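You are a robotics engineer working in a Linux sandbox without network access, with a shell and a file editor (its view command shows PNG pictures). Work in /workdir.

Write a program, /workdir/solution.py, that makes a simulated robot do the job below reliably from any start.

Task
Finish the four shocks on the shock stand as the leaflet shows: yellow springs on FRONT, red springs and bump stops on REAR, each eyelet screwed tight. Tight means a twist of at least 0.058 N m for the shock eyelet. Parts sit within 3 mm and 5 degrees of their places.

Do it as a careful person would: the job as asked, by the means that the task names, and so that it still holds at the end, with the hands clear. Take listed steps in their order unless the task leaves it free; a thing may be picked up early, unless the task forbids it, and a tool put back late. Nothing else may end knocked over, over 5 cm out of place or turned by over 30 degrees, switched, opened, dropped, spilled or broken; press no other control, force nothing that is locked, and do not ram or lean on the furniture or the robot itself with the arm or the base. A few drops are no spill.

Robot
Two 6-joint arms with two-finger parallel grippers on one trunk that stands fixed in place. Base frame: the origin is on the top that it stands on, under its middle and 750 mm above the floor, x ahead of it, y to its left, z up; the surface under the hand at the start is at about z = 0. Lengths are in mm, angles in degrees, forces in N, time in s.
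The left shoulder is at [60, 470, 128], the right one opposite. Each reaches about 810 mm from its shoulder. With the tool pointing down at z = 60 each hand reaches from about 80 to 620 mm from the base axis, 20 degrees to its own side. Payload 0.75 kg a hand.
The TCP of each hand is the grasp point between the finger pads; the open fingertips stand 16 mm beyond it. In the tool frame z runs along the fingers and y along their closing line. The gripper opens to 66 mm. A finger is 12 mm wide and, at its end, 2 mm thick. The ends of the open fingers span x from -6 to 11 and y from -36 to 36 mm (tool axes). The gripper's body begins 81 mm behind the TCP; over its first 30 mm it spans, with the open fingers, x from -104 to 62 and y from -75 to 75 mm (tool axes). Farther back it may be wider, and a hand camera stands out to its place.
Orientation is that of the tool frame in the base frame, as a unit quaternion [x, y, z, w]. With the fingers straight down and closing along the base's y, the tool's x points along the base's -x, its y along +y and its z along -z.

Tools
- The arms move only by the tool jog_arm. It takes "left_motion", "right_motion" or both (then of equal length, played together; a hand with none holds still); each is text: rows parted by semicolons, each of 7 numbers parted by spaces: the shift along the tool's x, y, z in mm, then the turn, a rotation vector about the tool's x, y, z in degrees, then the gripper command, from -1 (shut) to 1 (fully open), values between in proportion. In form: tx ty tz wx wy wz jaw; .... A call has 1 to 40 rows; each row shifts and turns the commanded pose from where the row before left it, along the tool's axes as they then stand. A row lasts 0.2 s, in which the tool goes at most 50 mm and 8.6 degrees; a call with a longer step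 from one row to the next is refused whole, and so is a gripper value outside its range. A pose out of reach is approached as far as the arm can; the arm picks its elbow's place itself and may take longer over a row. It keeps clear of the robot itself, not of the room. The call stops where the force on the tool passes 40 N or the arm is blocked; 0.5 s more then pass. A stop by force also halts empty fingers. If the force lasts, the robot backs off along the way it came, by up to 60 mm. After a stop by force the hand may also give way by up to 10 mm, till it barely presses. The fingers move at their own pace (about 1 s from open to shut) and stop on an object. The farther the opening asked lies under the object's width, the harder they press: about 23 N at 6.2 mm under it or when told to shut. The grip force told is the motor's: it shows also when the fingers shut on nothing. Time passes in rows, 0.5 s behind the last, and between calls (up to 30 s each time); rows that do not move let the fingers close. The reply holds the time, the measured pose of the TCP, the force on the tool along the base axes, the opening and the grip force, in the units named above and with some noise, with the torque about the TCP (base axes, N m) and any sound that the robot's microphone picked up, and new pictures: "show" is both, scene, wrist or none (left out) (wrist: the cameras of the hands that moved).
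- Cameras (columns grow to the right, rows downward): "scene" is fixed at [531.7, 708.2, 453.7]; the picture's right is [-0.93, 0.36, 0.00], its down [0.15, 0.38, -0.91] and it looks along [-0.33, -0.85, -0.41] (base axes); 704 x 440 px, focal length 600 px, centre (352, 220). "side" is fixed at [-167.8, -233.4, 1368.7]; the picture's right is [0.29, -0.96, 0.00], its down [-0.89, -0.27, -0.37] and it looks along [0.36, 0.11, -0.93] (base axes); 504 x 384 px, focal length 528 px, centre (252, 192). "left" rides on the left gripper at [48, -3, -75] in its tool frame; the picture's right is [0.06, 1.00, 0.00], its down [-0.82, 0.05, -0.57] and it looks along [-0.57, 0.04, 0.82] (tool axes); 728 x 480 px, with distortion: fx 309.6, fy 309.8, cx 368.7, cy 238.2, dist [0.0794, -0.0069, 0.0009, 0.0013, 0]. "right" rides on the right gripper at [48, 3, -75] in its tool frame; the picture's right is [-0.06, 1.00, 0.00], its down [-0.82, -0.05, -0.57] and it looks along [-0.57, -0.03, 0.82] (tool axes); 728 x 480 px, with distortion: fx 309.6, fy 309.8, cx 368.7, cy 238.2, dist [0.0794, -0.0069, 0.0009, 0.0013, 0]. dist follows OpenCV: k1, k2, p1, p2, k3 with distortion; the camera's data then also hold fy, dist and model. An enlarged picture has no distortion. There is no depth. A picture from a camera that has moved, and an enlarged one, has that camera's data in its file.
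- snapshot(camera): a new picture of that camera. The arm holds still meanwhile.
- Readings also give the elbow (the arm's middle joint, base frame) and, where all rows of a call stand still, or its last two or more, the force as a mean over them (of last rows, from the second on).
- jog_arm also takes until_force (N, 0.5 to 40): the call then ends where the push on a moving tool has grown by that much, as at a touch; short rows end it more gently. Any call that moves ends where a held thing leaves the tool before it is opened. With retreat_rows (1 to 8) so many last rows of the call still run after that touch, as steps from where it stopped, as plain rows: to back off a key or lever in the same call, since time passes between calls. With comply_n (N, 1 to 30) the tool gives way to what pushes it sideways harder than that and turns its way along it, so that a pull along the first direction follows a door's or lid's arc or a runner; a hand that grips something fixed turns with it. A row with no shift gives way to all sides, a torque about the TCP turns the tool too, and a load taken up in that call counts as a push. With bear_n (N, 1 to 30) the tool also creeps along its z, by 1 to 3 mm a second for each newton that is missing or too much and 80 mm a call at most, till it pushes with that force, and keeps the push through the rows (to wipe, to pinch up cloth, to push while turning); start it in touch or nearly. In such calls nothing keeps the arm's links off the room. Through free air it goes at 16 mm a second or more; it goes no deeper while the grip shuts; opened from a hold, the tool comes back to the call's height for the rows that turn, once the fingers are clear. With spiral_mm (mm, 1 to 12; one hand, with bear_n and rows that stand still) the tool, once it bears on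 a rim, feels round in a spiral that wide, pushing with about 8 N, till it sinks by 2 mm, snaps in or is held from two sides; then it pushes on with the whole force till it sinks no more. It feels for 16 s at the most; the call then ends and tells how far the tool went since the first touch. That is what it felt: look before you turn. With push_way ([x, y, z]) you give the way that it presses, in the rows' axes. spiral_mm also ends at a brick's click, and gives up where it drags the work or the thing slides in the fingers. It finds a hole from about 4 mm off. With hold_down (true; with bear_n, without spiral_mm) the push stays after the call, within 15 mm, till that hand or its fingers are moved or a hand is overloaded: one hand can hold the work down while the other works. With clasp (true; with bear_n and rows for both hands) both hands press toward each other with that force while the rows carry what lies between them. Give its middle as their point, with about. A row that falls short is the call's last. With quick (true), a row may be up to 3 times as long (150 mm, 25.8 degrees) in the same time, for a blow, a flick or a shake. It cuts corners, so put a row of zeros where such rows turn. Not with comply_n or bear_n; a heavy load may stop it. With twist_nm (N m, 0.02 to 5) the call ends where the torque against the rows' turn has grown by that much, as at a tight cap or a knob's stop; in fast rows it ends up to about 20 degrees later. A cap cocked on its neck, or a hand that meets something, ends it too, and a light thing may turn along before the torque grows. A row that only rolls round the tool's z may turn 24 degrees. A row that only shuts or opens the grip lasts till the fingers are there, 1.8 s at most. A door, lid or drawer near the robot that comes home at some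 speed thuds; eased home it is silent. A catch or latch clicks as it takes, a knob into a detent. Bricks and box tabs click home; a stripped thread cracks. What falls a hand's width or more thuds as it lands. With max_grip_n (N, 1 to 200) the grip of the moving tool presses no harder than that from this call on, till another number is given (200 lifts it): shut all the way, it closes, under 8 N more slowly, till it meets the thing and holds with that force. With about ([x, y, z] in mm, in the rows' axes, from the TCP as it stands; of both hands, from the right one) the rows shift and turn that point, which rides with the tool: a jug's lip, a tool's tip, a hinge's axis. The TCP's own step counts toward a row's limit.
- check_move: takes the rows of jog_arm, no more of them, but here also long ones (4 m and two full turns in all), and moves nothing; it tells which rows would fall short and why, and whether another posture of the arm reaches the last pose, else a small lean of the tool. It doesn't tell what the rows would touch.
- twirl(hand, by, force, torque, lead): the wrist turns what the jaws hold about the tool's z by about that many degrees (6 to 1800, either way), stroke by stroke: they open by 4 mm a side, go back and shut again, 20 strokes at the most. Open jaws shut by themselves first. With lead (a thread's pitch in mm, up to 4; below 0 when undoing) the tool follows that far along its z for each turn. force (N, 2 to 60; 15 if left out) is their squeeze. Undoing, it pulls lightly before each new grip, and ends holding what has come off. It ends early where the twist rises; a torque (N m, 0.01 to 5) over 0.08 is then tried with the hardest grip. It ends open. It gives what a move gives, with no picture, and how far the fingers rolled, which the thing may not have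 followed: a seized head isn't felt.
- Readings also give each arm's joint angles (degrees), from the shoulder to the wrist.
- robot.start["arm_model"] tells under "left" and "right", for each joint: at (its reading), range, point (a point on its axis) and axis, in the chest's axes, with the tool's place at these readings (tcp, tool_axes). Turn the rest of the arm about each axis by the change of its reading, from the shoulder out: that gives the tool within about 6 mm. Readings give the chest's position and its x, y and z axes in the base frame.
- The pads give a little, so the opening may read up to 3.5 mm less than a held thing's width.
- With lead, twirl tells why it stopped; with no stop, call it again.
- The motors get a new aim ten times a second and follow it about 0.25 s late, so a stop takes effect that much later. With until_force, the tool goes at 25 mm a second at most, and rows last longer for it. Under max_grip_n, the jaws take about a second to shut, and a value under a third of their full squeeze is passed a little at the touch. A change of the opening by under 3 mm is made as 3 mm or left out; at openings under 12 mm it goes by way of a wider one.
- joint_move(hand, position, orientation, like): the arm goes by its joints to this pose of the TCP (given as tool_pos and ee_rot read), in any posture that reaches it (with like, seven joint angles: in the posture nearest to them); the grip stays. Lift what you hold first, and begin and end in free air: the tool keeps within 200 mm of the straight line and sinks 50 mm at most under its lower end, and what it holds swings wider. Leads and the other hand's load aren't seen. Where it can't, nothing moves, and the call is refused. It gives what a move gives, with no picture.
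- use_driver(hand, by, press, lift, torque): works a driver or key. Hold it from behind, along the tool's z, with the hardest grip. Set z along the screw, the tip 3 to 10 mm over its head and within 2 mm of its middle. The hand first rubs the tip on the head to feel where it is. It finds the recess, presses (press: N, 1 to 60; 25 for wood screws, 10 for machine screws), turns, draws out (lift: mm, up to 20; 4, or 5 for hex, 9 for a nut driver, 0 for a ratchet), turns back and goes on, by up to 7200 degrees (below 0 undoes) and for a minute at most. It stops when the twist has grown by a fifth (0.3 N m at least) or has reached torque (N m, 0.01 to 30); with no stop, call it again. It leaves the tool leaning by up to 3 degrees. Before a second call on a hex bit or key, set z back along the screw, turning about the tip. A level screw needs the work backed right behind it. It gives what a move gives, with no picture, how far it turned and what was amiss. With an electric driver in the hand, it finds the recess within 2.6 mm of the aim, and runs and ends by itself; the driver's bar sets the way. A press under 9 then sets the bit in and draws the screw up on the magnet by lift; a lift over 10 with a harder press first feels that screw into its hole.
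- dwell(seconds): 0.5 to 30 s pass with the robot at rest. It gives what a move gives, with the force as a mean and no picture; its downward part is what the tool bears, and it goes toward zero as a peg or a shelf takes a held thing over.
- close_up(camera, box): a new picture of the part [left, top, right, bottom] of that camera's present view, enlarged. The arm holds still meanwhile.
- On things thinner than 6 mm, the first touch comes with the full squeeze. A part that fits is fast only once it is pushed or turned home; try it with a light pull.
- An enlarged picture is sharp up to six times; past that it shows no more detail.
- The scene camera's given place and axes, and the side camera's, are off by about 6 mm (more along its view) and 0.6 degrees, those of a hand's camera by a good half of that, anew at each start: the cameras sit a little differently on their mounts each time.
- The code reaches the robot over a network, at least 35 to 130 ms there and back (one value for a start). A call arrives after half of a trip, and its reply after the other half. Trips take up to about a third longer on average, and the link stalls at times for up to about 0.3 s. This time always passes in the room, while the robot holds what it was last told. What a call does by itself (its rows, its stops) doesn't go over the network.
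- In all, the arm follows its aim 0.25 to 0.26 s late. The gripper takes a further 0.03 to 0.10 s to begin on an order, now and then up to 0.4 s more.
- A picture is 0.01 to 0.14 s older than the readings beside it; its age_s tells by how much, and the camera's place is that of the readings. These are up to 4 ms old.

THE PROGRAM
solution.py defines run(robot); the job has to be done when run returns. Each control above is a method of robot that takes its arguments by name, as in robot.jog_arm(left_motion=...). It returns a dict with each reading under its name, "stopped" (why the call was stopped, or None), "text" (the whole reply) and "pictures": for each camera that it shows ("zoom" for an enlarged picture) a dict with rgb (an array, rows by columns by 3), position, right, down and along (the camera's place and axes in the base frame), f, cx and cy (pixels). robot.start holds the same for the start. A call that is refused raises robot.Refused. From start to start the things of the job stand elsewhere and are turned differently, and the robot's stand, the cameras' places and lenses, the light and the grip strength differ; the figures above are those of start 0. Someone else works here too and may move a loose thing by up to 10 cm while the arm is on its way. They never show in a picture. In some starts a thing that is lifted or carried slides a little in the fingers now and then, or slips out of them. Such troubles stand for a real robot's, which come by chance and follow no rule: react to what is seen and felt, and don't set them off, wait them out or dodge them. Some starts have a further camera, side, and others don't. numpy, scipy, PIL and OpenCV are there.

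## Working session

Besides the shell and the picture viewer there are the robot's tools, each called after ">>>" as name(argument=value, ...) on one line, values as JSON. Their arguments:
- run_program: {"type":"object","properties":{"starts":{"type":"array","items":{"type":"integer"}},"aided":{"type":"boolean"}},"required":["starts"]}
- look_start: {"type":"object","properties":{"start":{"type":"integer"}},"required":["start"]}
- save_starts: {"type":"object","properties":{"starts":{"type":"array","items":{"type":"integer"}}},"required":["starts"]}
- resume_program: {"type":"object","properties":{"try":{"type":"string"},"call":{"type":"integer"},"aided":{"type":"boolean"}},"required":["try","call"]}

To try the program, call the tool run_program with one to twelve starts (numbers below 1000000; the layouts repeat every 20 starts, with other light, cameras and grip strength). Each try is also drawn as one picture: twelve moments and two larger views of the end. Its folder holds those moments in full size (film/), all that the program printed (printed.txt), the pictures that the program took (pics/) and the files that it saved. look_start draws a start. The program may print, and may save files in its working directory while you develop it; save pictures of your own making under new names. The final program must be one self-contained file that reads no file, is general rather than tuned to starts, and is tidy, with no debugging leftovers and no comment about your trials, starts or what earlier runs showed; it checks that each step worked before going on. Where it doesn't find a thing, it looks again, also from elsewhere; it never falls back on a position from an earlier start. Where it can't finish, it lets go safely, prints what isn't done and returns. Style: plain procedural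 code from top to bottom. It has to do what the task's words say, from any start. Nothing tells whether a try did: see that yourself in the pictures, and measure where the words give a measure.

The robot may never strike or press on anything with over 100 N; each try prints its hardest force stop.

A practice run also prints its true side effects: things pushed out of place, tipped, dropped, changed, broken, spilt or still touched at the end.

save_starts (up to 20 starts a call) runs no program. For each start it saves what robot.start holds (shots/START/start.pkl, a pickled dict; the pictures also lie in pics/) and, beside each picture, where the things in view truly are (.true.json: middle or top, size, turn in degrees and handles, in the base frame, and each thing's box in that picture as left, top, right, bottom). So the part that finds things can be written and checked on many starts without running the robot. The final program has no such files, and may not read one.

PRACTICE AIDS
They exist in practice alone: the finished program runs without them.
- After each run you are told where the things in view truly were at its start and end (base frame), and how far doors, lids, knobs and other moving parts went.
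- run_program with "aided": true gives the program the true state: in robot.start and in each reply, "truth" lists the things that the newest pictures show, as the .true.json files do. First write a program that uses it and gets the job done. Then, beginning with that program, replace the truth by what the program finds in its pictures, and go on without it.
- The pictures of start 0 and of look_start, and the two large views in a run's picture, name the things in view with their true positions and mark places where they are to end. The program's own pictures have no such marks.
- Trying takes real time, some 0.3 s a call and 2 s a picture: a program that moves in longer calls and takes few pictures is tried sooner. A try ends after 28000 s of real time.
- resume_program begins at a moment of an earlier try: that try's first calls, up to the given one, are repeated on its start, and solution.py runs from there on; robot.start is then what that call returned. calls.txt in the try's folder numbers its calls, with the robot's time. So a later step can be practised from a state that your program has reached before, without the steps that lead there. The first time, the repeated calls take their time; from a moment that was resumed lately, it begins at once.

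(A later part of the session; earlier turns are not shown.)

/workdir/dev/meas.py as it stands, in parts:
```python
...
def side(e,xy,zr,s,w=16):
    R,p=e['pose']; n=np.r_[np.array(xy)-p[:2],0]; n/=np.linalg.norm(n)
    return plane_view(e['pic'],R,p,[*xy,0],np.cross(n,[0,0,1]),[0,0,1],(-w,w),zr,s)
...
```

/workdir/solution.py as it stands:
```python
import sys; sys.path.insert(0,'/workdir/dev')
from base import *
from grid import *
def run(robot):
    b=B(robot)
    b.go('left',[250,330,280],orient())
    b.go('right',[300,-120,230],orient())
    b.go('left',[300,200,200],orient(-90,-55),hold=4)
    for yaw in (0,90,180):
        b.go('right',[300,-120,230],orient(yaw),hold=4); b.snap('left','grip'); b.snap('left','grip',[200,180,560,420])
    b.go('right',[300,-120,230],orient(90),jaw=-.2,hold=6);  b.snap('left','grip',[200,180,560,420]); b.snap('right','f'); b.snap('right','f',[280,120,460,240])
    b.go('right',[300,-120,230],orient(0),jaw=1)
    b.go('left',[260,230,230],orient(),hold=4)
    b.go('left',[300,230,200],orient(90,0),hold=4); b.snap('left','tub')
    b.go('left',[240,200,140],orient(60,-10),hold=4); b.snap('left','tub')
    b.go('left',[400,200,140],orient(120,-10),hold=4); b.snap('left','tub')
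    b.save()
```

View /workdir/v/a.png

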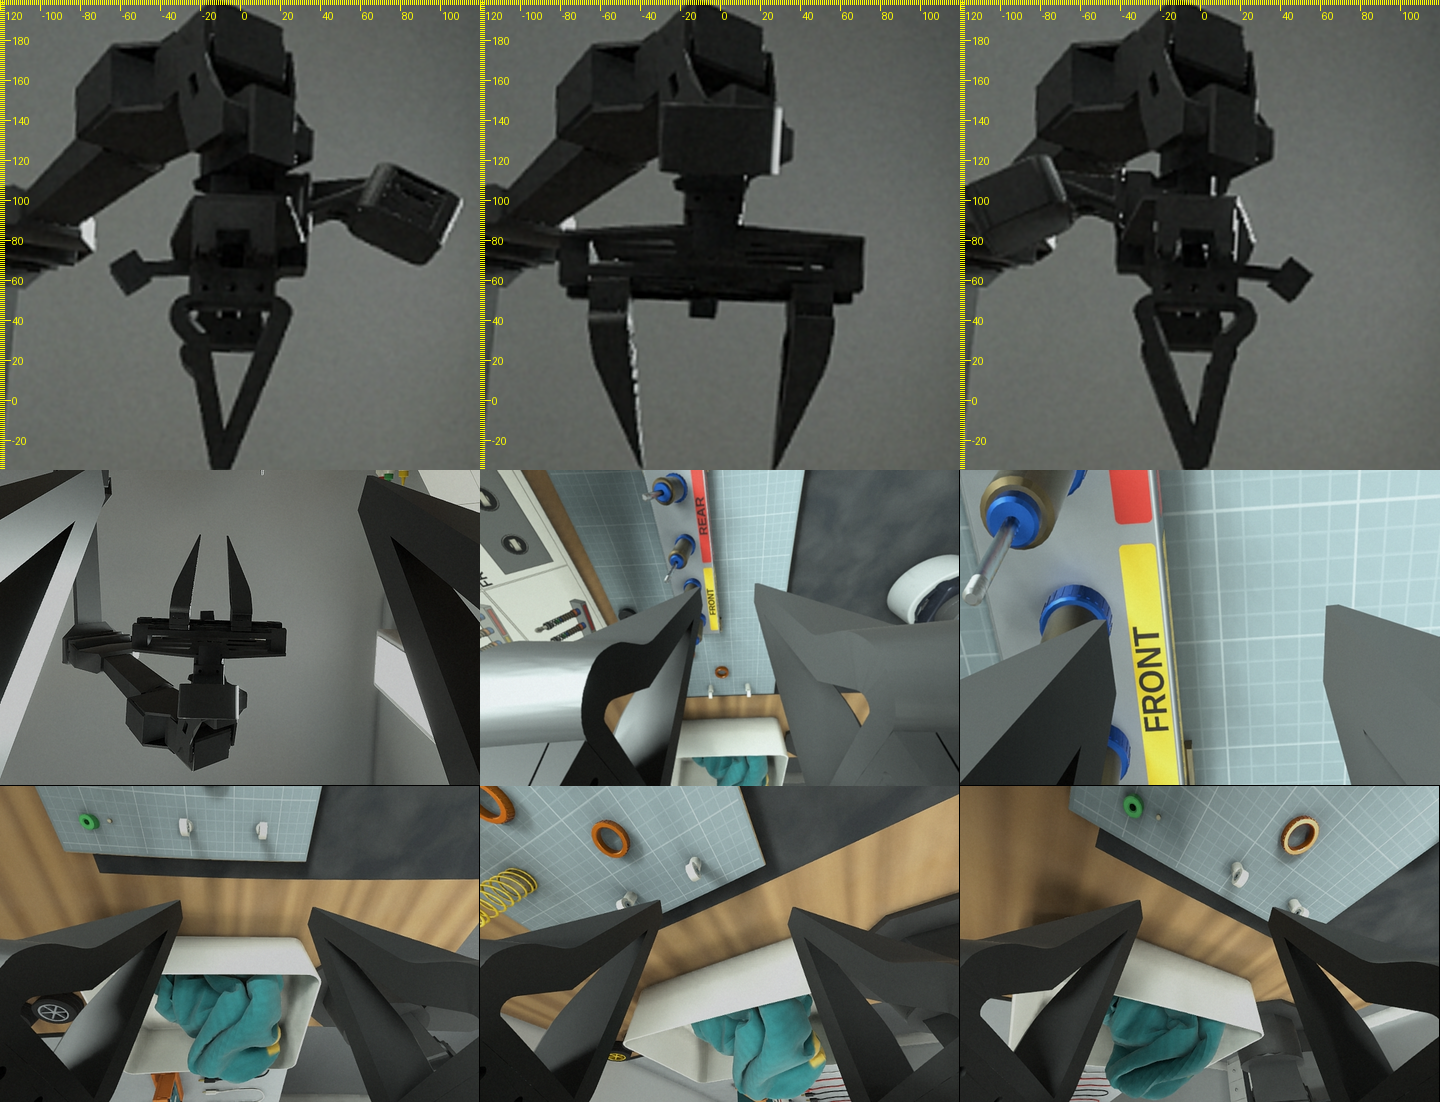

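```bash
cd /workdir
mkdir -p src; cat > build.py <<'E'
import sys,glob
parts=sorted(glob.glob('/workdir/src/p*.py'))
s='\n\n'.join(open(p).read().rstrip('\n')+'\n' for p in parts)
open('/workdir/dev/sol.py','w').write(s)
for t in sys.argv[1:]: s+='\n\n'+open('/workdir/dev/'+t+'.py').read()
open('/workdir/solution.py','w').write(s)
E
cat > src/p0_head.py <<'E'
"""Finishes the four shocks on the shock stand.

Lengths are in mm, angles in radians unless a name says otherwise, and poses are 4 x 4 matrices.
The world frame is that of the grid on the cutting mat, which lies close to the base frame.
"""
import cv2
import numpy as np
from scipy.optimize import least_squares
from scipy.spatial.transform import Rotation

DEG = np.pi / 180
HANDS = ("left", "right")
SIDE = {"left": 1, "right": -1}
X, Y, Z = np.eye(3)

MAT_Z = 16.0

ARM = {}
WORLD = {}


class Trouble(Exception):
    """A step cannot be carried out."""


# ---------------------------------------------------------------- geometry

def rot(vector):
    return cv2.Rodrigues(np.asarray(vector, float))[0]


def rotvec(matrix):
    return Rotation.from_matrix(matrix).as_rotvec()


def pose(rotation, position):
    result = np.eye(4)
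    result[:3, :3], result[:3, 3] = rotation, position
    return result


def shift(vector):
    return pose(np.eye(3), vector)


def turn_about(point, vector):
    rotation = rot(vector)
    return pose(rotation, point - rotation @ point)


def inverse(frame):
    return pose(frame[:3, :3].T, -frame[:3, :3].T @ frame[:3, 3])


def apply(frame, points):
    return np.asarray(points) @ frame[:3, :3].T + frame[:3, 3]


def unit(vector):
    return vector / np.maximum(np.linalg.norm(vector, axis=-1, keepdims=True), 1e-9)


def wrap(angle, period=2 * np.pi):
    return (angle + period / 2) % period - period / 2


def align(start, end):
    """The shortest rotation that takes one direction to another."""
    axis = np.cross(start, end)
    if np.linalg.norm(axis) < 1e-9:
        return np.eye(3) if start @ end > 0 else rot(unit(np.cross(start, [0.6, 0.8, 0.1])) * np.pi)
    return rot(unit(axis) * np.arctan2(np.linalg.norm(axis), start @ end))


def downward(yaw, pitch=0.0):
    """A tool orientation with a level closing line. A positive pitch lifts the camera's side."""
    return rot(Z * yaw) @ np.diag([-1.0, 1.0, -1.0]) @ rot(Y * pitch)


def heading(frame):
    return np.arctan2(-frame[0, 1], frame[1, 1])
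E
cat > src/p1_arm.py <<'E'
# ---------------------------------------------------------------- the arms

HAND_TO_TOOL = np.array([[0.0, 0, 1], [0, 1, 0], [-1, 0, 0]])
FRICTION = np.array([0.28, 0.5, 0.3, 0.2, 0.2, 0.3]) * DEG
FULL_GAP = 66.0
CALIBRATION_SPREAD = np.r_[[2.5 * DEG] * 6, [4.0] * 3, [0.4 * DEG] * 3, [6.0, 6.0, 3.0], [0.2 * DEG] * 3]


def set_up_arms(robot):
    start = robot.start
    WORLD.clear()
    WORLD["robot"] = robot
    for hand in HANDS:
        model = start["arm_model"][hand]
        points = np.array([model["point"][1], model["point"][3], model["point"][5], model["tcp"]])
        ARM[hand] = {"shoulder": points[0] + start["chest position"],
                     "links": np.linalg.norm(np.diff(points, axis=0), axis=1),
                     "opening": FULL_GAP, "errors": np.zeros(18), "sightings": [], "residual": None,
                     "sag": np.zeros(6)}
    take_readings(start)
    for hand in HANDS:
        ARM[hand]["aim"] = ARM[hand]["read"]
        ARM[hand]["mount"] = inverse(ARM[hand]["read"]) @ camera_as_read(start["pictures"][hand])


def take_readings(reply):
    for hand in HANDS:
        if hand + "_tool_pos" in reply:
            rotation = Rotation.from_quat(reply[hand + "_ee_rot"]).as_matrix()
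            ARM[hand]["read"] = pose(rotation, reply[hand + "_tool_pos"])
            ARM[hand]["gap"] = reply[hand + "_finger_gap"]
    return reply


def camera_as_read(picture):
    axes = np.array([picture["right"], picture["down"], picture["along"]]).T
    return pose(Rotation.from_matrix(axes).as_matrix(), picture["position"])


def stretch(hand, tool):
    """How far the wrist lies from the shoulder."""
    arm = ARM[hand]
    return np.linalg.norm(tool[..., :3, 3] - arm["links"][2] * tool[..., :3, 2] - arm["shoulder"], axis=-1)


def joints(hand, tool):
    """Pan, lift, elbow bend, forearm roll, wrist pitch and spin for a pose of the tool."""
    upper, fore, palm = ARM[hand]["links"]
    wrist = tool[:3, 3] - palm * tool[:3, 2] - ARM[hand]["shoulder"]
    pan = np.arctan2(wrist[1], wrist[0])
    bend = np.arccos(np.clip((wrist @ wrist - upper ** 2 - fore ** 2) / (2 * upper * fore), -1, 1))
    lift = -np.arctan2(wrist[2], np.hypot(*wrist[:2])) - np.arctan2(fore * np.sin(bend), upper + fore * np.cos(bend))
    rest = (rot(Z * pan) @ rot(Y * (lift + bend))).T @ tool[:3, :3] @ HAND_TO_TOOL.T
    return np.array([pan, lift, bend, np.arctan2(rest[1, 0], -rest[2, 0]),
                     np.arccos(np.clip(rest[0, 0], -1, 1)), np.arctan2(rest[0, 1], rest[0, 2])])


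def linkage(hand, angles):
    """A point on each joint's axis, the axes, and the pose of the tool."""
    upper, fore, palm = ARM[hand]["links"]
    point, rotation, points, axes = ARM[hand]["shoulder"], np.eye(3), [], []
    for axis, angle, length in zip((Z, Y, Y, X, Y, X), angles, (0, upper, fore, 0, 0, palm)):
        points.append(point)
        axes.append(rotation @ axis)
        rotation = rotation @ rot(axis * angle)
        point = point + length * rotation[:, 0]
    return np.array(points), np.array(axes), pose(rotation @ HAND_TO_TOOL, point)


def within_reach(hand, tool, spare=6.0):
    angles = joints(hand, tool) / DEG
    return (200 < stretch(hand, tool) < ARM[hand]["links"][:2].sum() - spare
            and abs(angles[3]) < 150 and 15 < angles[4] < 122 and abs(angles[5]) < 168)


def modelled(hand, read, errors):
    """The true pose of the tool for a reading, given the offsets of the joints and of the arm's foot."""
    points, axes, _ = linkage(hand, joints(hand, read))
    result = shift(errors[12:15]) @ turn_about(points[0], errors[15:18])
    for point, axis, offset in zip(points, axes, errors[:6]):
        result = result @ turn_about(point, axis * offset)
    return result @ read


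def camera_mount(hand, errors=None):
    errors = ARM[hand]["errors"] if errors is None else errors
    return ARM[hand]["mount"] @ pose(rot(errors[9:12]), errors[6:9])


def true_tool(hand, read=None):
    """The true pose of the tool. Near the last picture, what that picture showed counts in full."""
    arm = ARM[hand]
    tool = modelled(hand, arm["read"] if read is None else read, arm["errors"])
    if arm["residual"] is not None:
        seen_at, move, turn = arm["residual"]
        apart = np.linalg.norm(tool[:3, 3] - seen_at[:3, 3]) + 150 * np.linalg.norm(tool[:3, :3] - seen_at[:3, :3])
        weight = np.exp(-(apart / 120) ** 2)
        tool = pose(rot(turn * weight) @ tool[:3, :3], tool[:3, 3] + move * weight)
    return tool


def reading_for(hand, tool):
    read = tool
    for _ in range(4):
        read = read @ inverse(true_tool(hand, read)) @ tool
    return read


def calibrate(hand, read, camera):
    """Fits the arm's errors to all places at which its camera has seen itself."""
    arm = ARM[hand]
    arm["sightings"] = arm["sightings"][:10] + arm["sightings"][10:][-20:] + [(read, camera)]
    errors = arm["errors"]
    for _ in range(3 if len(arm["sightings"]) < 6 else 1):
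        normal, pull = np.diag(CALIBRATION_SPREAD ** -2), -errors * CALIBRATION_SPREAD ** -2
        for was_read, seen in arm["sightings"]:
            points, axes, _ = linkage(hand, joints(hand, was_read))
            expected = modelled(hand, was_read, errors) @ camera_mount(hand, errors)
            place, rotation, zero = expected[:3, 3], expected[:3, :3], np.zeros((3, 3))
            slope = np.block([[np.cross(axes, place - points).T, rotation, zero, np.eye(3),
                               np.cross(np.eye(3), place - points[0]).T],
                              [axes.T, zero, rotation, zero, np.eye(3)]])
            miss = np.r_[seen[:3, 3] - place, rotvec(seen[:3, :3] @ rotation.T)]
            weight = np.r_[[0.25] * 3, [0.05 * DEG] * 3] ** -2
            if len(arm["sightings"]) > 6:
                weight = weight / np.sqrt(1 + miss ** 2 @ weight / 12)
            normal += slope.T * weight @ slope
            pull += slope.T * weight @ miss
        errors = errors + np.linalg.solve(normal, pull)
    arm["errors"] = errors
    seen, expected = camera @ inverse(camera_mount(hand)), modelled(hand, read, errors)
    arm["residual"] = (seen, seen[:3, 3] - expected[:3, 3], rotvec(seen[:3, :3] @ expected[:3, :3].T))


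def play(hand, aims, rest=1, **options):
    """Sends the arm's aim through the given poses, one row each, and then lets it rest."""
    arm = ARM[hand]
    jaw = 2 * arm["opening"] / FULL_GAP - 1
    rows = []
    for aim in aims:
        step = inverse(arm["aim"]) @ aim
        turn = rotvec(step[:3, :3])
        count = int(max(np.linalg.norm(step[:3, 3]) / 48, np.linalg.norm(turn) / (8.4 * DEG))) + 1
        for i in range(count):
            rows.append([*rot(turn * i / count).T @ step[:3, 3] / count, *turn / count / DEG, jaw])
        arm["aim"] = aim
    rows += [[0, 0, 0, 0, 0, 0, jaw]] * rest
    for first in range(0, len(rows), 40):
        text = ";".join(" ".join("%.4f" % value for value in row) for row in rows[first:first + 40])
        reply = take_readings(WORLD["robot"].jog_arm(**{hand + "_motion": text}, **options))
        if reply["stopped"]:
            arm["aim"] = arm["read"]
            break
    return reply


def between(hand, start, end, share):
    """A pose on the straight way between two poses, turning the way that the wrist allows."""
    change = joints(hand, end) - joints(hand, start)
    expected = change[0] - change[5]
    yaw = expected + wrap(heading(end) - heading(start) - expected)
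    lean = rotvec(start[:3, :3].T @ rot(-Z * yaw) @ end[:3, :3])
    return pose(rot(Z * yaw * share) @ start[:3, :3] @ rot(lean * share),
                start[:3, 3] + (end[:3, 3] - start[:3, 3]) * share), abs(yaw) + np.linalg.norm(lean)


def held_in_reach(hand, aim):
    """Draws an aim toward the shoulder as far as it lies out of reach."""
    arm = ARM[hand]
    wrist = aim[:3, 3] - arm["links"][2] * aim[:3, 2] - arm["shoulder"]
    return shift(-unit(wrist) * max(0.0, stretch(hand, aim) - arm["links"][:2].sum() + 0.7)) @ aim


def glide(hand, tools, pace=36.0, rest=1):
    """Takes the tool along straight lines through true poses, at up to pace mm a row."""
    start, aims = ARM[hand]["aim"], []
    for tool in tools:
        end = linkage(hand, joints(hand, reading_for(hand, tool)) - ARM[hand]["sag"])[2]
        turn = between(hand, start, end, 1)[1]
        count = int(1.3 * max(np.linalg.norm(end[:3, 3] - start[:3, 3]) / pace, turn / (8 * DEG))) + 1
        for share in np.arange(1, count + 1) / count:
            eased = share - 0.3 * np.sin(2 * np.pi * share) / (2 * np.pi)
            aims.append(held_in_reach(hand, between(hand, start, end, eased)[0]))
        start = end
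    return play(hand, aims, rest)
E
cat > src/p2_grid.py <<'E'
# ---------------------------------------------------------------- pictures, and the camera's place from the mat's grid

def rays(view, pixels):
    """Directions in the camera's frame, with a depth of one."""
    matrix = np.array([[view["f"], 0, view["cx"]], [0, view.get("fy", view["f"]), view["cy"]], [0, 0, 1.0]])
    flat = cv2.undistortPoints(np.asarray(pixels, float).reshape(-1, 1, 2), matrix,
                               np.asarray(view.get("dist", np.zeros(5)), float)).reshape(-1, 2)
    return np.c_[flat, np.ones(len(flat))]


def project(view, points, camera=None):
    camera = view["camera"] if camera is None else camera
    local = (points - camera[:3, 3]) @ camera[:3, :3]
    depth = np.maximum(local[..., 2], 1e-3)
    x, y = np.clip(local[..., 0] / depth, -2, 2), np.clip(local[..., 1] / depth, -2, 2)
    if "dist" in view:
        k1, k2, p1, p2, k3 = view["dist"]
        r = x * x + y * y
        gain = 1 + r * (k1 + r * (k2 + r * k3))
        x, y = x * gain + 2 * p1 * x * y + p2 * (r + 2 * x * x), y * gain + p1 * (r + 2 * y * y) + 2 * p2 * x * y
    return np.stack([view["f"] * x + view["cx"], view.get("fy", view["f"]) * y + view["cy"]], -1)


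def in_picture(view, pixels, border=1):
    height, width = view["rgb"].shape[:2]
    return ((pixels[..., 0] > border) & (pixels[..., 0] < width - 1 - border)
            & (pixels[..., 1] > border) & (pixels[..., 1] < height - 1 - border))


def sample(image, pixels):
    flat = pixels.astype(np.float32).reshape(len(pixels), -1, 2)
    values = cv2.remap(image, flat[..., 0], flat[..., 1], cv2.INTER_LINEAR, borderMode=cv2.BORDER_REPLICATE)
    return values.reshape(pixels.shape[:-1] + image.shape[2:])


def on_level(camera, directions, height):
    directions = directions @ camera[:3, :3].T
    depth = (height - camera[2, 3]) / np.minimum(directions[:, 2], -1e-3)
    return camera[:3, 3] + directions * depth[:, None], depth


def top_view(view, image, camera, xs, ys, height=MAT_Z):
    points = np.stack(np.broadcast_arrays(xs[:, None], ys[None, :], height), -1).astype(np.float32)
    pixels = project(view, points, camera.astype(np.float32))
    return sample(image, pixels), in_picture(view, pixels)


def peak(values):
    return np.clip(0.5 * (values[0] - values[2]) / np.minimum(values[0] - 2 * values[1] + values[2], -1e-9), -1, 1)


def grid_waves(fine, valid):
    """For patches of a top view that show the grid: their middles and the grid's two wave vectors."""
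    size, bins = 56, np.arange(-36, 37) / 256
    transform = np.exp(-2j * np.pi * np.outer(bins, np.arange(size))) * np.hanning(size)
    along, across = np.meshgrid(bins, bins, indexing="ij")
    sector = (along > 0.075) & (along < 0.13) & (np.abs(across) < 0.3 * along)
    band = np.abs(np.hypot(along, across) - 0.1) < 0.04
    middles, waves = [], []
    for i in range(0, len(fine) - size, 24):
        for j in range(0, len(fine) - size, 24):
            if valid[i:i + size, j:j + size].mean() < 0.8:
                continue
            spectrum = np.abs(transform @ fine[i:i + size, j:j + size] @ transform.T)
            found = []
            for power in (spectrum, spectrum.T):
                a, b = np.unravel_index(np.argmax(power * sector), power.shape)
                if power[a, b] >= max(4 * np.median(power[band]), power[a - 1:a + 2, b - 1:b + 2].max()):
                    found.append([bins[a] + peak(power[a - 1:a + 2, b]) / 256,
                                  bins[b] + peak(power[a, b - 1:b + 2]) / 256])
            if len(found) == 2:
                middles.append([i + 27.5, j + 27.5])
                waves.append([found[0], found[1][::-1]])
    return np.array(middles), np.array(waves)


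def rough_grid_fit(view, grey, camera):
    """Finds the camera's attitude and height from the grid's look, and its place within one cell."""
    xs, ys = camera[0, 3] + np.arange(-320, 320.0), camera[1, 3] + np.arange(-320, 320.0)

    def fine_detail():
        image, valid = top_view(view, grey, camera, xs, ys)
        return np.clip(image - cv2.GaussianBlur(image, (0, 0), 3), -0.04, 0.04) * valid, valid

    for _ in range(2):
        middles, waves = grid_waves(*fine_detail())
        if len(middles) < 4:
            return None
        offsets = np.c_[middles - 320, np.full(len(middles), MAT_Z - camera[2, 3])]

        def misfit(change):
            def moved(points):
                turned = points @ rot(change[:3]).T
                return turned[:, :2] / turned[:, 2:] * points[:, 2:] * (1 + change[3])
            slopes = np.stack([moved(offsets + axis) - moved(offsets) for axis in (X, Y)], 2)
            return np.r_[(slopes - 10 * waves).ravel(), 0.02 * change]

        change = np.zeros(4)
        for scale in (0.02, 0.007):
            change = least_squares(misfit, change, loss="cauchy", f_scale=scale).x
        good = np.abs(misfit(change)[:-4].reshape(-1, 4)).max(1) < 0.04
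        if good.sum() < 3:
            return None
        directions = offsets[good] @ camera[:3, :3]
        camera = pose(rot(change[:3]) @ camera[:3, :3], camera[:3, 3] + Z * (camera[2, 3] - MAT_Z) * change[3])
    patches = on_level(camera, directions, MAT_Z)[0]
    middle = patches[np.argmin(np.linalg.norm(patches - patches.mean(0), axis=1))]
    weight = sum(np.outer(np.exp(-(xs - x) ** 2 / 400), np.exp(-(ys - y) ** 2 / 400))
                 * np.exp(-((x - middle[0]) ** 2 + (y - middle[1]) ** 2) / 2e4) for x, y, _ in patches)
    fine = fine_detail()[0] * weight
    phases = np.angle([fine.sum(1) @ np.exp(0.2j * np.pi * xs), fine.sum(0) @ np.exp(0.2j * np.pi * ys)])
    return shift(np.r_[-phases / (0.2 * np.pi), 0]) @ camera


def grid_line_points(view, grey, camera):
    """The brightest line across each side of each cell: ray, axis, strength and cell."""
    half = int(np.clip((camera[2, 3] - MAT_Z) * 1.6, 200, 330) // 10)
    corner = np.round(camera[:2, 3] / 10) * 10 - half * 10
    steps = np.arange(40 * half + 20) * 0.5 - 5
    image, valid = top_view(view, grey, camera, corner[0] + steps, corner[1] + steps)
    found = []
    for axis, (values, seen) in enumerate(((image, valid), (image.T, valid.T))):
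        values = values[:, 10:-10].reshape(len(steps), 2 * half, 20)[:, :, 3:18].mean(2)
        values = cv2.GaussianBlur(values, (1, 0), sigmaX=0.01, sigmaY=1.4)
        seen = seen[:, 10:-10].reshape(2 * half + 1, 20, 2 * half, 20).all((1, 3))
        ridge = 2 * values - np.roll(values, 2, 0) - np.roll(values, -2, 0)
        ridge, values = (a.reshape(2 * half + 1, 20, 2 * half).transpose(0, 2, 1) for a in (ridge, values))
        best = ridge[..., 2:19].argmax(2) + 2
        around = [np.take_along_axis(ridge, (best + k)[..., None], 2)[..., 0] for k in (-1, 0, 1)]
        strength = around[1]
        good = (seen & (strength > 0.004) & (strength < 0.25) & (np.ptp(values, axis=2) < 0.04 + 3 * strength)
                & (np.abs(values[..., -1] - values[..., 0]) < 0.06 + strength))
        line, cell = np.nonzero(good)
        rows = np.zeros((len(line), 7))
        rows[:, axis] = corner[axis] + line * 10 + ((best + peak(around))[good] - 10) * 0.5
        rows[:, 1 - axis] = corner[1 - axis] + cell * 10 + 5
        rows[:, 2], rows[:, 3], rows[:, 4] = MAT_Z, axis, strength[good]
        rows[:, 5 + axis], rows[:, 6 - axis] = line, cell
        found.append(rows)
    found = np.vstack(found)
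    local = apply(inverse(camera), found[:, :3])
    return local / local[:, 2:], found[:, 3].astype(int), found[:, 4], found[:, 5:].astype(int)


def fine_grid_fit(view, grey, camera, trust):
    """Moves the camera until the lines seen lie on the grid. trust is how far off it may be, in mm."""
    start = camera
    prior = np.diag(np.r_[[trust] * 3, [trust / 250] * 3] ** -2)
    for scales in ((1.5, 1, 0.7), (0.7, 0.5, 0.35), (0.35, 0.3))[trust < 2:]:
        directions, axis, strength, cell = grid_line_points(view, grey, camera)
        if len(axis) < 60:
            return None
        each = np.arange(len(axis))
        for scale in scales:
            points, depth = on_level(camera, directions, MAT_Z)
            offsets = points - camera[:3, 3]
            miss = wrap(points[each, axis], 10)
            slope = np.eye(3)[axis]
            slope[:, 2] = -offsets[each, axis] / offsets[:, 2]
            pixel = np.maximum(np.linalg.norm(slope, axis=1) * depth / view["f"], 0.4)
            hit = (1 + (miss / (scale * np.maximum(1, pixel))) ** 2) ** -2 * (pixel < 2.2)
            hits = np.zeros((2, *cell.max(0) + 2), np.float32)
            hits[axis, cell[:, 0], cell[:, 1]] = hit
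            support = np.sqrt(np.abs(cv2.blur(hits[0], (3, 3)) * cv2.blur(hits[1], (3, 3))))[cell[:, 0], cell[:, 1]]
            weight = hit * (support / (0.3 * pixel)) ** 2
            slope = np.c_[slope, np.cross(offsets, slope)]
            drift = np.r_[camera[:3, 3] - start[:3, 3], rotvec(camera[:3, :3] @ start[:3, :3].T)]
            normal = slope.T * weight @ slope + prior
            change = -np.linalg.solve(normal, slope.T * weight @ miss + prior @ drift)
            camera = pose(rot(change[3:]) @ camera[:3, :3], camera[:3, 3] + change[:3])
    good = (hit > 0.3) & (support > 0.45)
    if good.sum() < 40:
        return None
    return {"camera": camera, "points": points[good], "axis": axis[good], "strength": strength[good],
            "spread": np.sqrt(np.trace(np.linalg.inv(normal)[:3, :3]))}


def bold_phase(fit):
    """Where the bold lines lie within their period of 50 mm, along x and y."""
    phases = []
    for axis in (0, 1):
        mine = fit["axis"] == axis
        number = np.round(fit["points"][mine, axis] / 10).astype(int) % 5
        phases.append(10.0 * np.argmax([np.median(fit["strength"][mine][number == k]) if (number == k).sum() > 3
                                        else 0 for k in range(5)]))
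    return np.array(phases)


def look(hand):
    """A picture from a hand's camera with the camera's true pose, which also calibrates the arm."""
    arm = ARM[hand]
    view = WORLD["robot"].snapshot(camera=hand)["pictures"][hand]
    read = camera_as_read(view) @ inverse(arm["mount"])
    expected = true_tool(hand, read) @ camera_mount(hand)
    grey = np.log(view["rgb"].astype(np.float32).mean(2) + 25)
    fit = fine_grid_fit(view, grey, expected, 1.0) if len(arm["sightings"]) >= 6 else None
    if fit is None and len(arm["sightings"]) < 8:
        rough = rough_grid_fit(view, grey, expected)
        fit = None if rough is None else fine_grid_fit(view, grey, rough, 20.0)
        if fit is not None and len(fit["points"]) > 200:
            moved = fit["camera"][:2, 3] - expected[:2, 3]
            bold = WORLD.setdefault("bold", bold_phase(fit) - np.round(moved / 10) * 10)
            move = np.r_[wrap(moved + bold - bold_phase(fit), 50) - moved, 0]
            fit["camera"], fit["points"] = shift(move) @ fit["camera"], fit["points"] + move
        else:
            fit = None
    view.update(hand=hand, camera=expected if fit is None else fit["camera"], gap=arm["gap"],
                mat=np.zeros((0, 3)) if fit is None else fit["points"])
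    if fit is not None and fit["spread"] < 0.4:
        calibrate(hand, read, fit["camera"])
    view["tool"] = view["camera"] @ inverse(camera_mount(hand))
    return view


def enlarge(view, centre, size):
    """An enlarged picture of a ball of space, taken while the arm still stands where it took the view."""
    u, v = project(view, np.asarray(centre, float))
    half = np.clip(0.55 * size * view["f"] / np.linalg.norm(centre - view["camera"][:3, 3]), 40, 230)
    height, width = view["rgb"].shape[:2]
    u, v = np.clip(u, 1.5 * half, width - 1.5 * half), np.clip(v, half, height - half)
    box = [int(u - 1.5 * half), int(v - half), int(u + 1.5 * half), int(v + half)]
    zoom = WORLD["robot"].close_up(camera=view["hand"], box=box)["pictures"]["zoom"]
    drift = inverse(camera_as_read(view)) @ camera_as_read(zoom)
    zoom.update(hand=view["hand"], camera=view["camera"] @ drift, gap=view["gap"])
    zoom["tool"] = zoom["camera"] @ inverse(camera_mount(view["hand"]))
    return zoom
E
cat > dev/hooks.py <<'E'
import pickle as _pk, time as _tm
np.set_printoptions(precision=2, suppress=True, linewidth=170, sign=' ', floatmode='fixed')
def dump(name,obj): _pk.dump(obj,open(name,'wb'))
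def state(): return {'ARM':ARM,'WORLD':{k:v for k,v in WORLD.items() if k!='robot'}}
def quick_cal(hand):
    s=SIDE[hand]; V=[]
    for x,y,z,yaw,pitch in ((300,150,230,0,10),(330,140,200,-40,0),(330,230,200,-100,15),(390,250,190,-150,0),(300,260,170,-60,-15),(260,160,160,10,-10),(360,100,200,-90,20),(280,200,120,-30,15)):
        glide(hand,[pose(downward(s*yaw*DEG,pitch*DEG),[x,s*y,z])],rest=3); v=look(hand); V.append(v)
    return V
E
cat > dev/e1.py <<'E'
def run(robot):
    set_up_arms(robot); VV={}
    for hand,other in (('right','left'),('left','right')):
        glide(other,[pose(downward(-SIDE[other]*30*DEG),[220,SIDE[other]*370,260])])
        t=_tm.time(); V=quick_cal(hand); VV[hand]=V
        a=ARM[hand]; print(hand,'t',_tm.time()-t,[len(v['mat']) for v in V],WORLD['bold'],a['errors'][:6]/DEG,a['errors'][6:9],a['errors'][9:12]/DEG,a['errors'][12:15])
        for r,c in a['sightings']:
            e=modelled(hand,r,a['errors'])@camera_mount(hand); print('  ',c[:3,3]-e[:3,3],rotvec(c[:3,:3]@e[:3,:3].T)/DEG)
        a['opening']=26; play(hand,[],6); v=look(hand); V.append(enlarge(v,apply(v['tool'],[0,0,12]),40)); a['opening']=66
        glide(hand,[shift([0,0,100])@true_tool(hand)])
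    dump('s.pkl',(VV,state()))
E
python3 build.py hooks e1
```

```text
(no output)
```

>>> run_program(starts=[1,2])

```text
start 1: the program ran to its end; ended at 80 s after 42 calls; force stops 0; side effects: none; picture: runs/008_start1/film.png
truly, at the start (base frame, mm): preload collar middle [231.0, 224.0, 21.0], turned 145.0 degrees; short spring middle [430.0, 243.0, 47.0], turned -90.0 degrees; spring cup middle [237.0, -43.0, 22.0], turned -75.0 degrees; preload collar middle [286.0, -170.0, 21.0], turned 25.0 degrees; short spring middle [430.0, -135.0, 47.0], turned -90.0 degrees; spring cup middle [177.0, -112.0, 6.0], turned 143.0 degrees; preload collar middle [221.0, 45.0, 21.0], turned 100.0 degrees; long spring middle [408.0, 190.0, 54.0], turned -179.0 degrees; spring cup middle [253.0, 120.0, 22.0], turned 106.0 degrees; bump stop middle [430.0, 301.0, 22.0], turned -90.0 degrees; preload collar middle [207.0, -300.0, 5.0], turned -68.0 degrees; long spring middle [415.0, -176.0, 54.0], turned 122.0 degrees; spring cup middle [322.0, -282.0, 22.0], turned 21.0 degrees; bump stop middle [430.0, -251.0, 22.0], turned -90.0 degrees; shock eyelet middle [291.0, 306.0, 21.0], turned 30.0 degrees; shock eyelet middle [270.0, -251.0, 30.0], turned -90.0 degrees
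truly, at the end (base frame, mm): preload collar middle [231.0, 224.0, 21.0], turned 145.0 degrees; short spring middle [430.0, 243.0, 47.0], turned -90.0 degrees; spring cup middle [237.0, -43.0, 22.0], turned -75.0 degrees; preload collar middle [286.0, -170.0, 21.0], turned 25.0 degrees; short spring middle [430.0, -135.0, 47.0], turned -90.0 degrees; spring cup middle [177.0, -112.0, 6.0], turned 143.0 degrees; preload collar middle [221.0, 45.0, 21.0], turned 100.0 degrees; long spring middle [408.0, 190.0, 54.0], turned -179.0 degrees; spring cup middle [253.0, 120.0, 22.0], turned 106.0 degrees; bump stop middle [430.0, 301.0, 22.0], turned -90.0 degrees; preload collar middle [207.0, -300.0, 5.0], turned -68.0 degrees; long spring middle [415.0, -176.0, 54.0], turned 122.0 degrees; spring cup middle [322.0, -282.0, 22.0], turned 21.0 degrees; bump stop middle [430.0, -251.0, 22.0], turned -90.0 degrees; shock eyelet middle [291.0, 306.0, 21.0], turned 30.0 degrees; shock eyelet middle [270.0, -251.0, 30.0], turned -90.0 degrees
right t 22.468427181243896 [729, 711, 712, 772, 483, 579, 839, 572] [ 10.00  20.00] [-0.05  0.08  0.07  0.31 -2.80  1.94] [-1.84  0.44 -4.21] [-0.10 -0.24 -0.04] [ 1.81 -7.15 -0.25]
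   [ 0.06  0.15  0.04] [ 0.01  0.01 -0.02]
   [-0.21 -0.17 -0.13] [ 0.01 -0.02 -0.01]
   [ 0.05  0.21  0.31] [-0.05  0.00  0.03]
   [-0.03  0.03 -0.10] [ 0.01 -0.00  0.02]
   [-0.05 -0.00 -0.15] [ 0.05 -0.02  0.00]
   [ 0.17 -0.04 -0.02] [-0.01  0.01 -0.01]
   [-0.07 -0.02 -0.20] [ 0.00 -0.01 -0.03]
   [ 0.09 -0.18  0.30] [-0.01  0.03 -0.00]
left t 20.554340839385986 [885, 960, 996, 972, 684, 694, 1091, 592] [ 10.00  20.00] [-0.45  0.15  0.37  1.75 -0.38  0.85] [ 1.43 -2.76  2.13] [-0.09  0.05  0.06] [10.65 -6.85  0.46]
   [ 0.04  0.04  0.08] [-0.02  0.02 -0.02]
   [-0.12 -0.09 -0.14] [-0.02 -0.02  0.00]
   [ 0.02  0.02 -0.17] [ 0.03 -0.01  0.00]
   [ 0.13 -0.03 -0.09] [-0.01 -0.01 -0.02]
   [ 0.06  0.05  0.01] [-0.03 -0.04  0.02]
   [ 0.10  0.16  0.13] [ 0.02 -0.02  0.02]
   [-0.08 -0.09  0.07] [ 0.06  0.05  0.01]
   [-0.14 -0.10  0.11] [-0.00 -0.01  0.02]

start 2: the program ran to its end; ended at 82 s after 42 calls; force stops 0; side effects: none; picture: runs/008_start2/film.png
truly, at the start (base frame, mm): preload collar middle [212.0, 250.0, 5.0], turned -68.0 degrees; short spring middle [430.0, 143.0, 47.0], turned -90.0 degrees; spring cup middle [282.0, -174.0, 22.0], turned -98.0 degrees; preload collar middle [434.0, -425.0, 5.0], turned 14.0 degrees; short spring middle [417.0, -253.0, 47.0], turned 87.0 degrees; spring cup middle [323.0, -290.0, 22.0], turned 38.0 degrees; preload collar middle [171.0, 147.0, 5.0], turned 130.0 degrees; long spring middle [430.0, 85.0, 54.0], turned -90.0 degrees; spring cup middle [480.0, 36.0, 22.0], turned 87.0 degrees; bump stop middle [430.0, 201.0, 22.0], turned -90.0 degrees; preload collar middle [242.0, -266.0, 21.0], turned -172.0 degrees; long spring middle [430.0, -293.0, 54.0], turned -90.0 degrees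; bump stop middle [430.0, -351.0, 22.0], turned -90.0 degrees; shock eyelet middle [270.0, 201.0, 30.0], turned -90.0 degrees; shock eyelet middle [270.0, -351.0, 30.0], turned -90.0 degrees; shock eyelet middle [350.0, 201.0, 30.0], turned -90.0 degrees
truly, at the end (base frame, mm): preload collar middle [212.0, 250.0, 5.0], turned -68.0 degrees; short spring middle [430.0, 143.0, 47.0], turned -90.0 degrees; spring cup middle [282.0, -174.0, 22.0], turned -98.0 degrees; preload collar middle [434.0, -425.0, 5.0], turned 14.0 degrees; short spring middle [417.0, -253.0, 47.0], turned 87.0 degrees; spring cup middle [323.0, -290.0, 22.0], turned 38.0 degrees; preload collar middle [171.0, 147.0, 5.0], turned 130.0 degrees; long spring middle [430.0, 85.0, 54.0], turned -90.0 degrees; spring cup middle [480.0, 36.0, 22.0], turned 87.0 degrees; bump stop middle [430.0, 201.0, 22.0], turned -90.0 degrees; preload collar middle [242.0, -266.0, 21.0], turned -172.0 degrees; long spring middle [430.0, -293.0, 54.0], turned -90.0 degrees; spring cup middle [501.0, -353.0, 10.0], turned 19.0 degrees; bump stop middle [430.0, -351.0, 22.0], turned -90.0 degrees; shock eyelet middle [270.0, 201.0, 30.0], turned -90.0 degrees; shock eyelet middle [270.0, -351.0, 30.0], turned -90.0 degrees
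right t 21.62381100654602 [1050, 902, 1028, 1086, 668, 654, 1223, 638] [  0.00  20.00] [ 0.65  0.14  0.04 -2.03  0.62 -1.09] [ 0.45  0.74  0.09] [ 0.32 -0.07 -0.15] [ 1.10 -3.02 -0.79]
   [ 0.23  0.13 -0.06] [ 0.00  0.05 -0.01]
   [-0.07  0.07 -0.03] [-0.00 -0.02  0.00]
   [-0.20 -0.16  0.13] [-0.01 -0.00  0.01]
   [-0.01  0.19  0.10] [ 0.01 -0.02  0.02]
   [ 0.13 -0.13 -0.04] [ 0.03 -0.02  0.01]
   [-0.07 -0.05 -0.08] [-0.02 -0.01  0.00]
   [ 0.01 -0.02 -0.04] [ 0.01  0.01 -0.05]
   [-0.02 -0.04  0.01] [ 0.00  0.02 -0.00]
left t 19.988484144210815 [919, 1042, 851, 734, 523, 531, 1155, 682] [  0.00  20.00] [ 0.97  0.09  0.11 -3.04  1.30 -1.60] [-3.36 -2.00 -6.45] [-0.12 -0.17 -0.19] [ 4.50 -2.85  0.16]
   [ 0.06  0.03  0.04] [-0.01 -0.01 -0.01]
   [-0.00  0.09 -0.08] [-0.01 -0.01  0.01]
   [ 0.04  0.08 -0.02] [ 0.02 -0.00  0.02]
   [-0.03 -0.11 -0.11] [-0.01  0.02 -0.00]
   [-0.07  0.04 -0.02] [-0.05 -0.03  0.01]
   [ 0.03 -0.06  0.05] [-0.00  0.00 -0.02]
   [-0.07  0.02 -0.01] [ 0.07 -0.02 -0.01]
   [ 0.04 -0.08  0.16] [-0.00  0.01  0.00]
```

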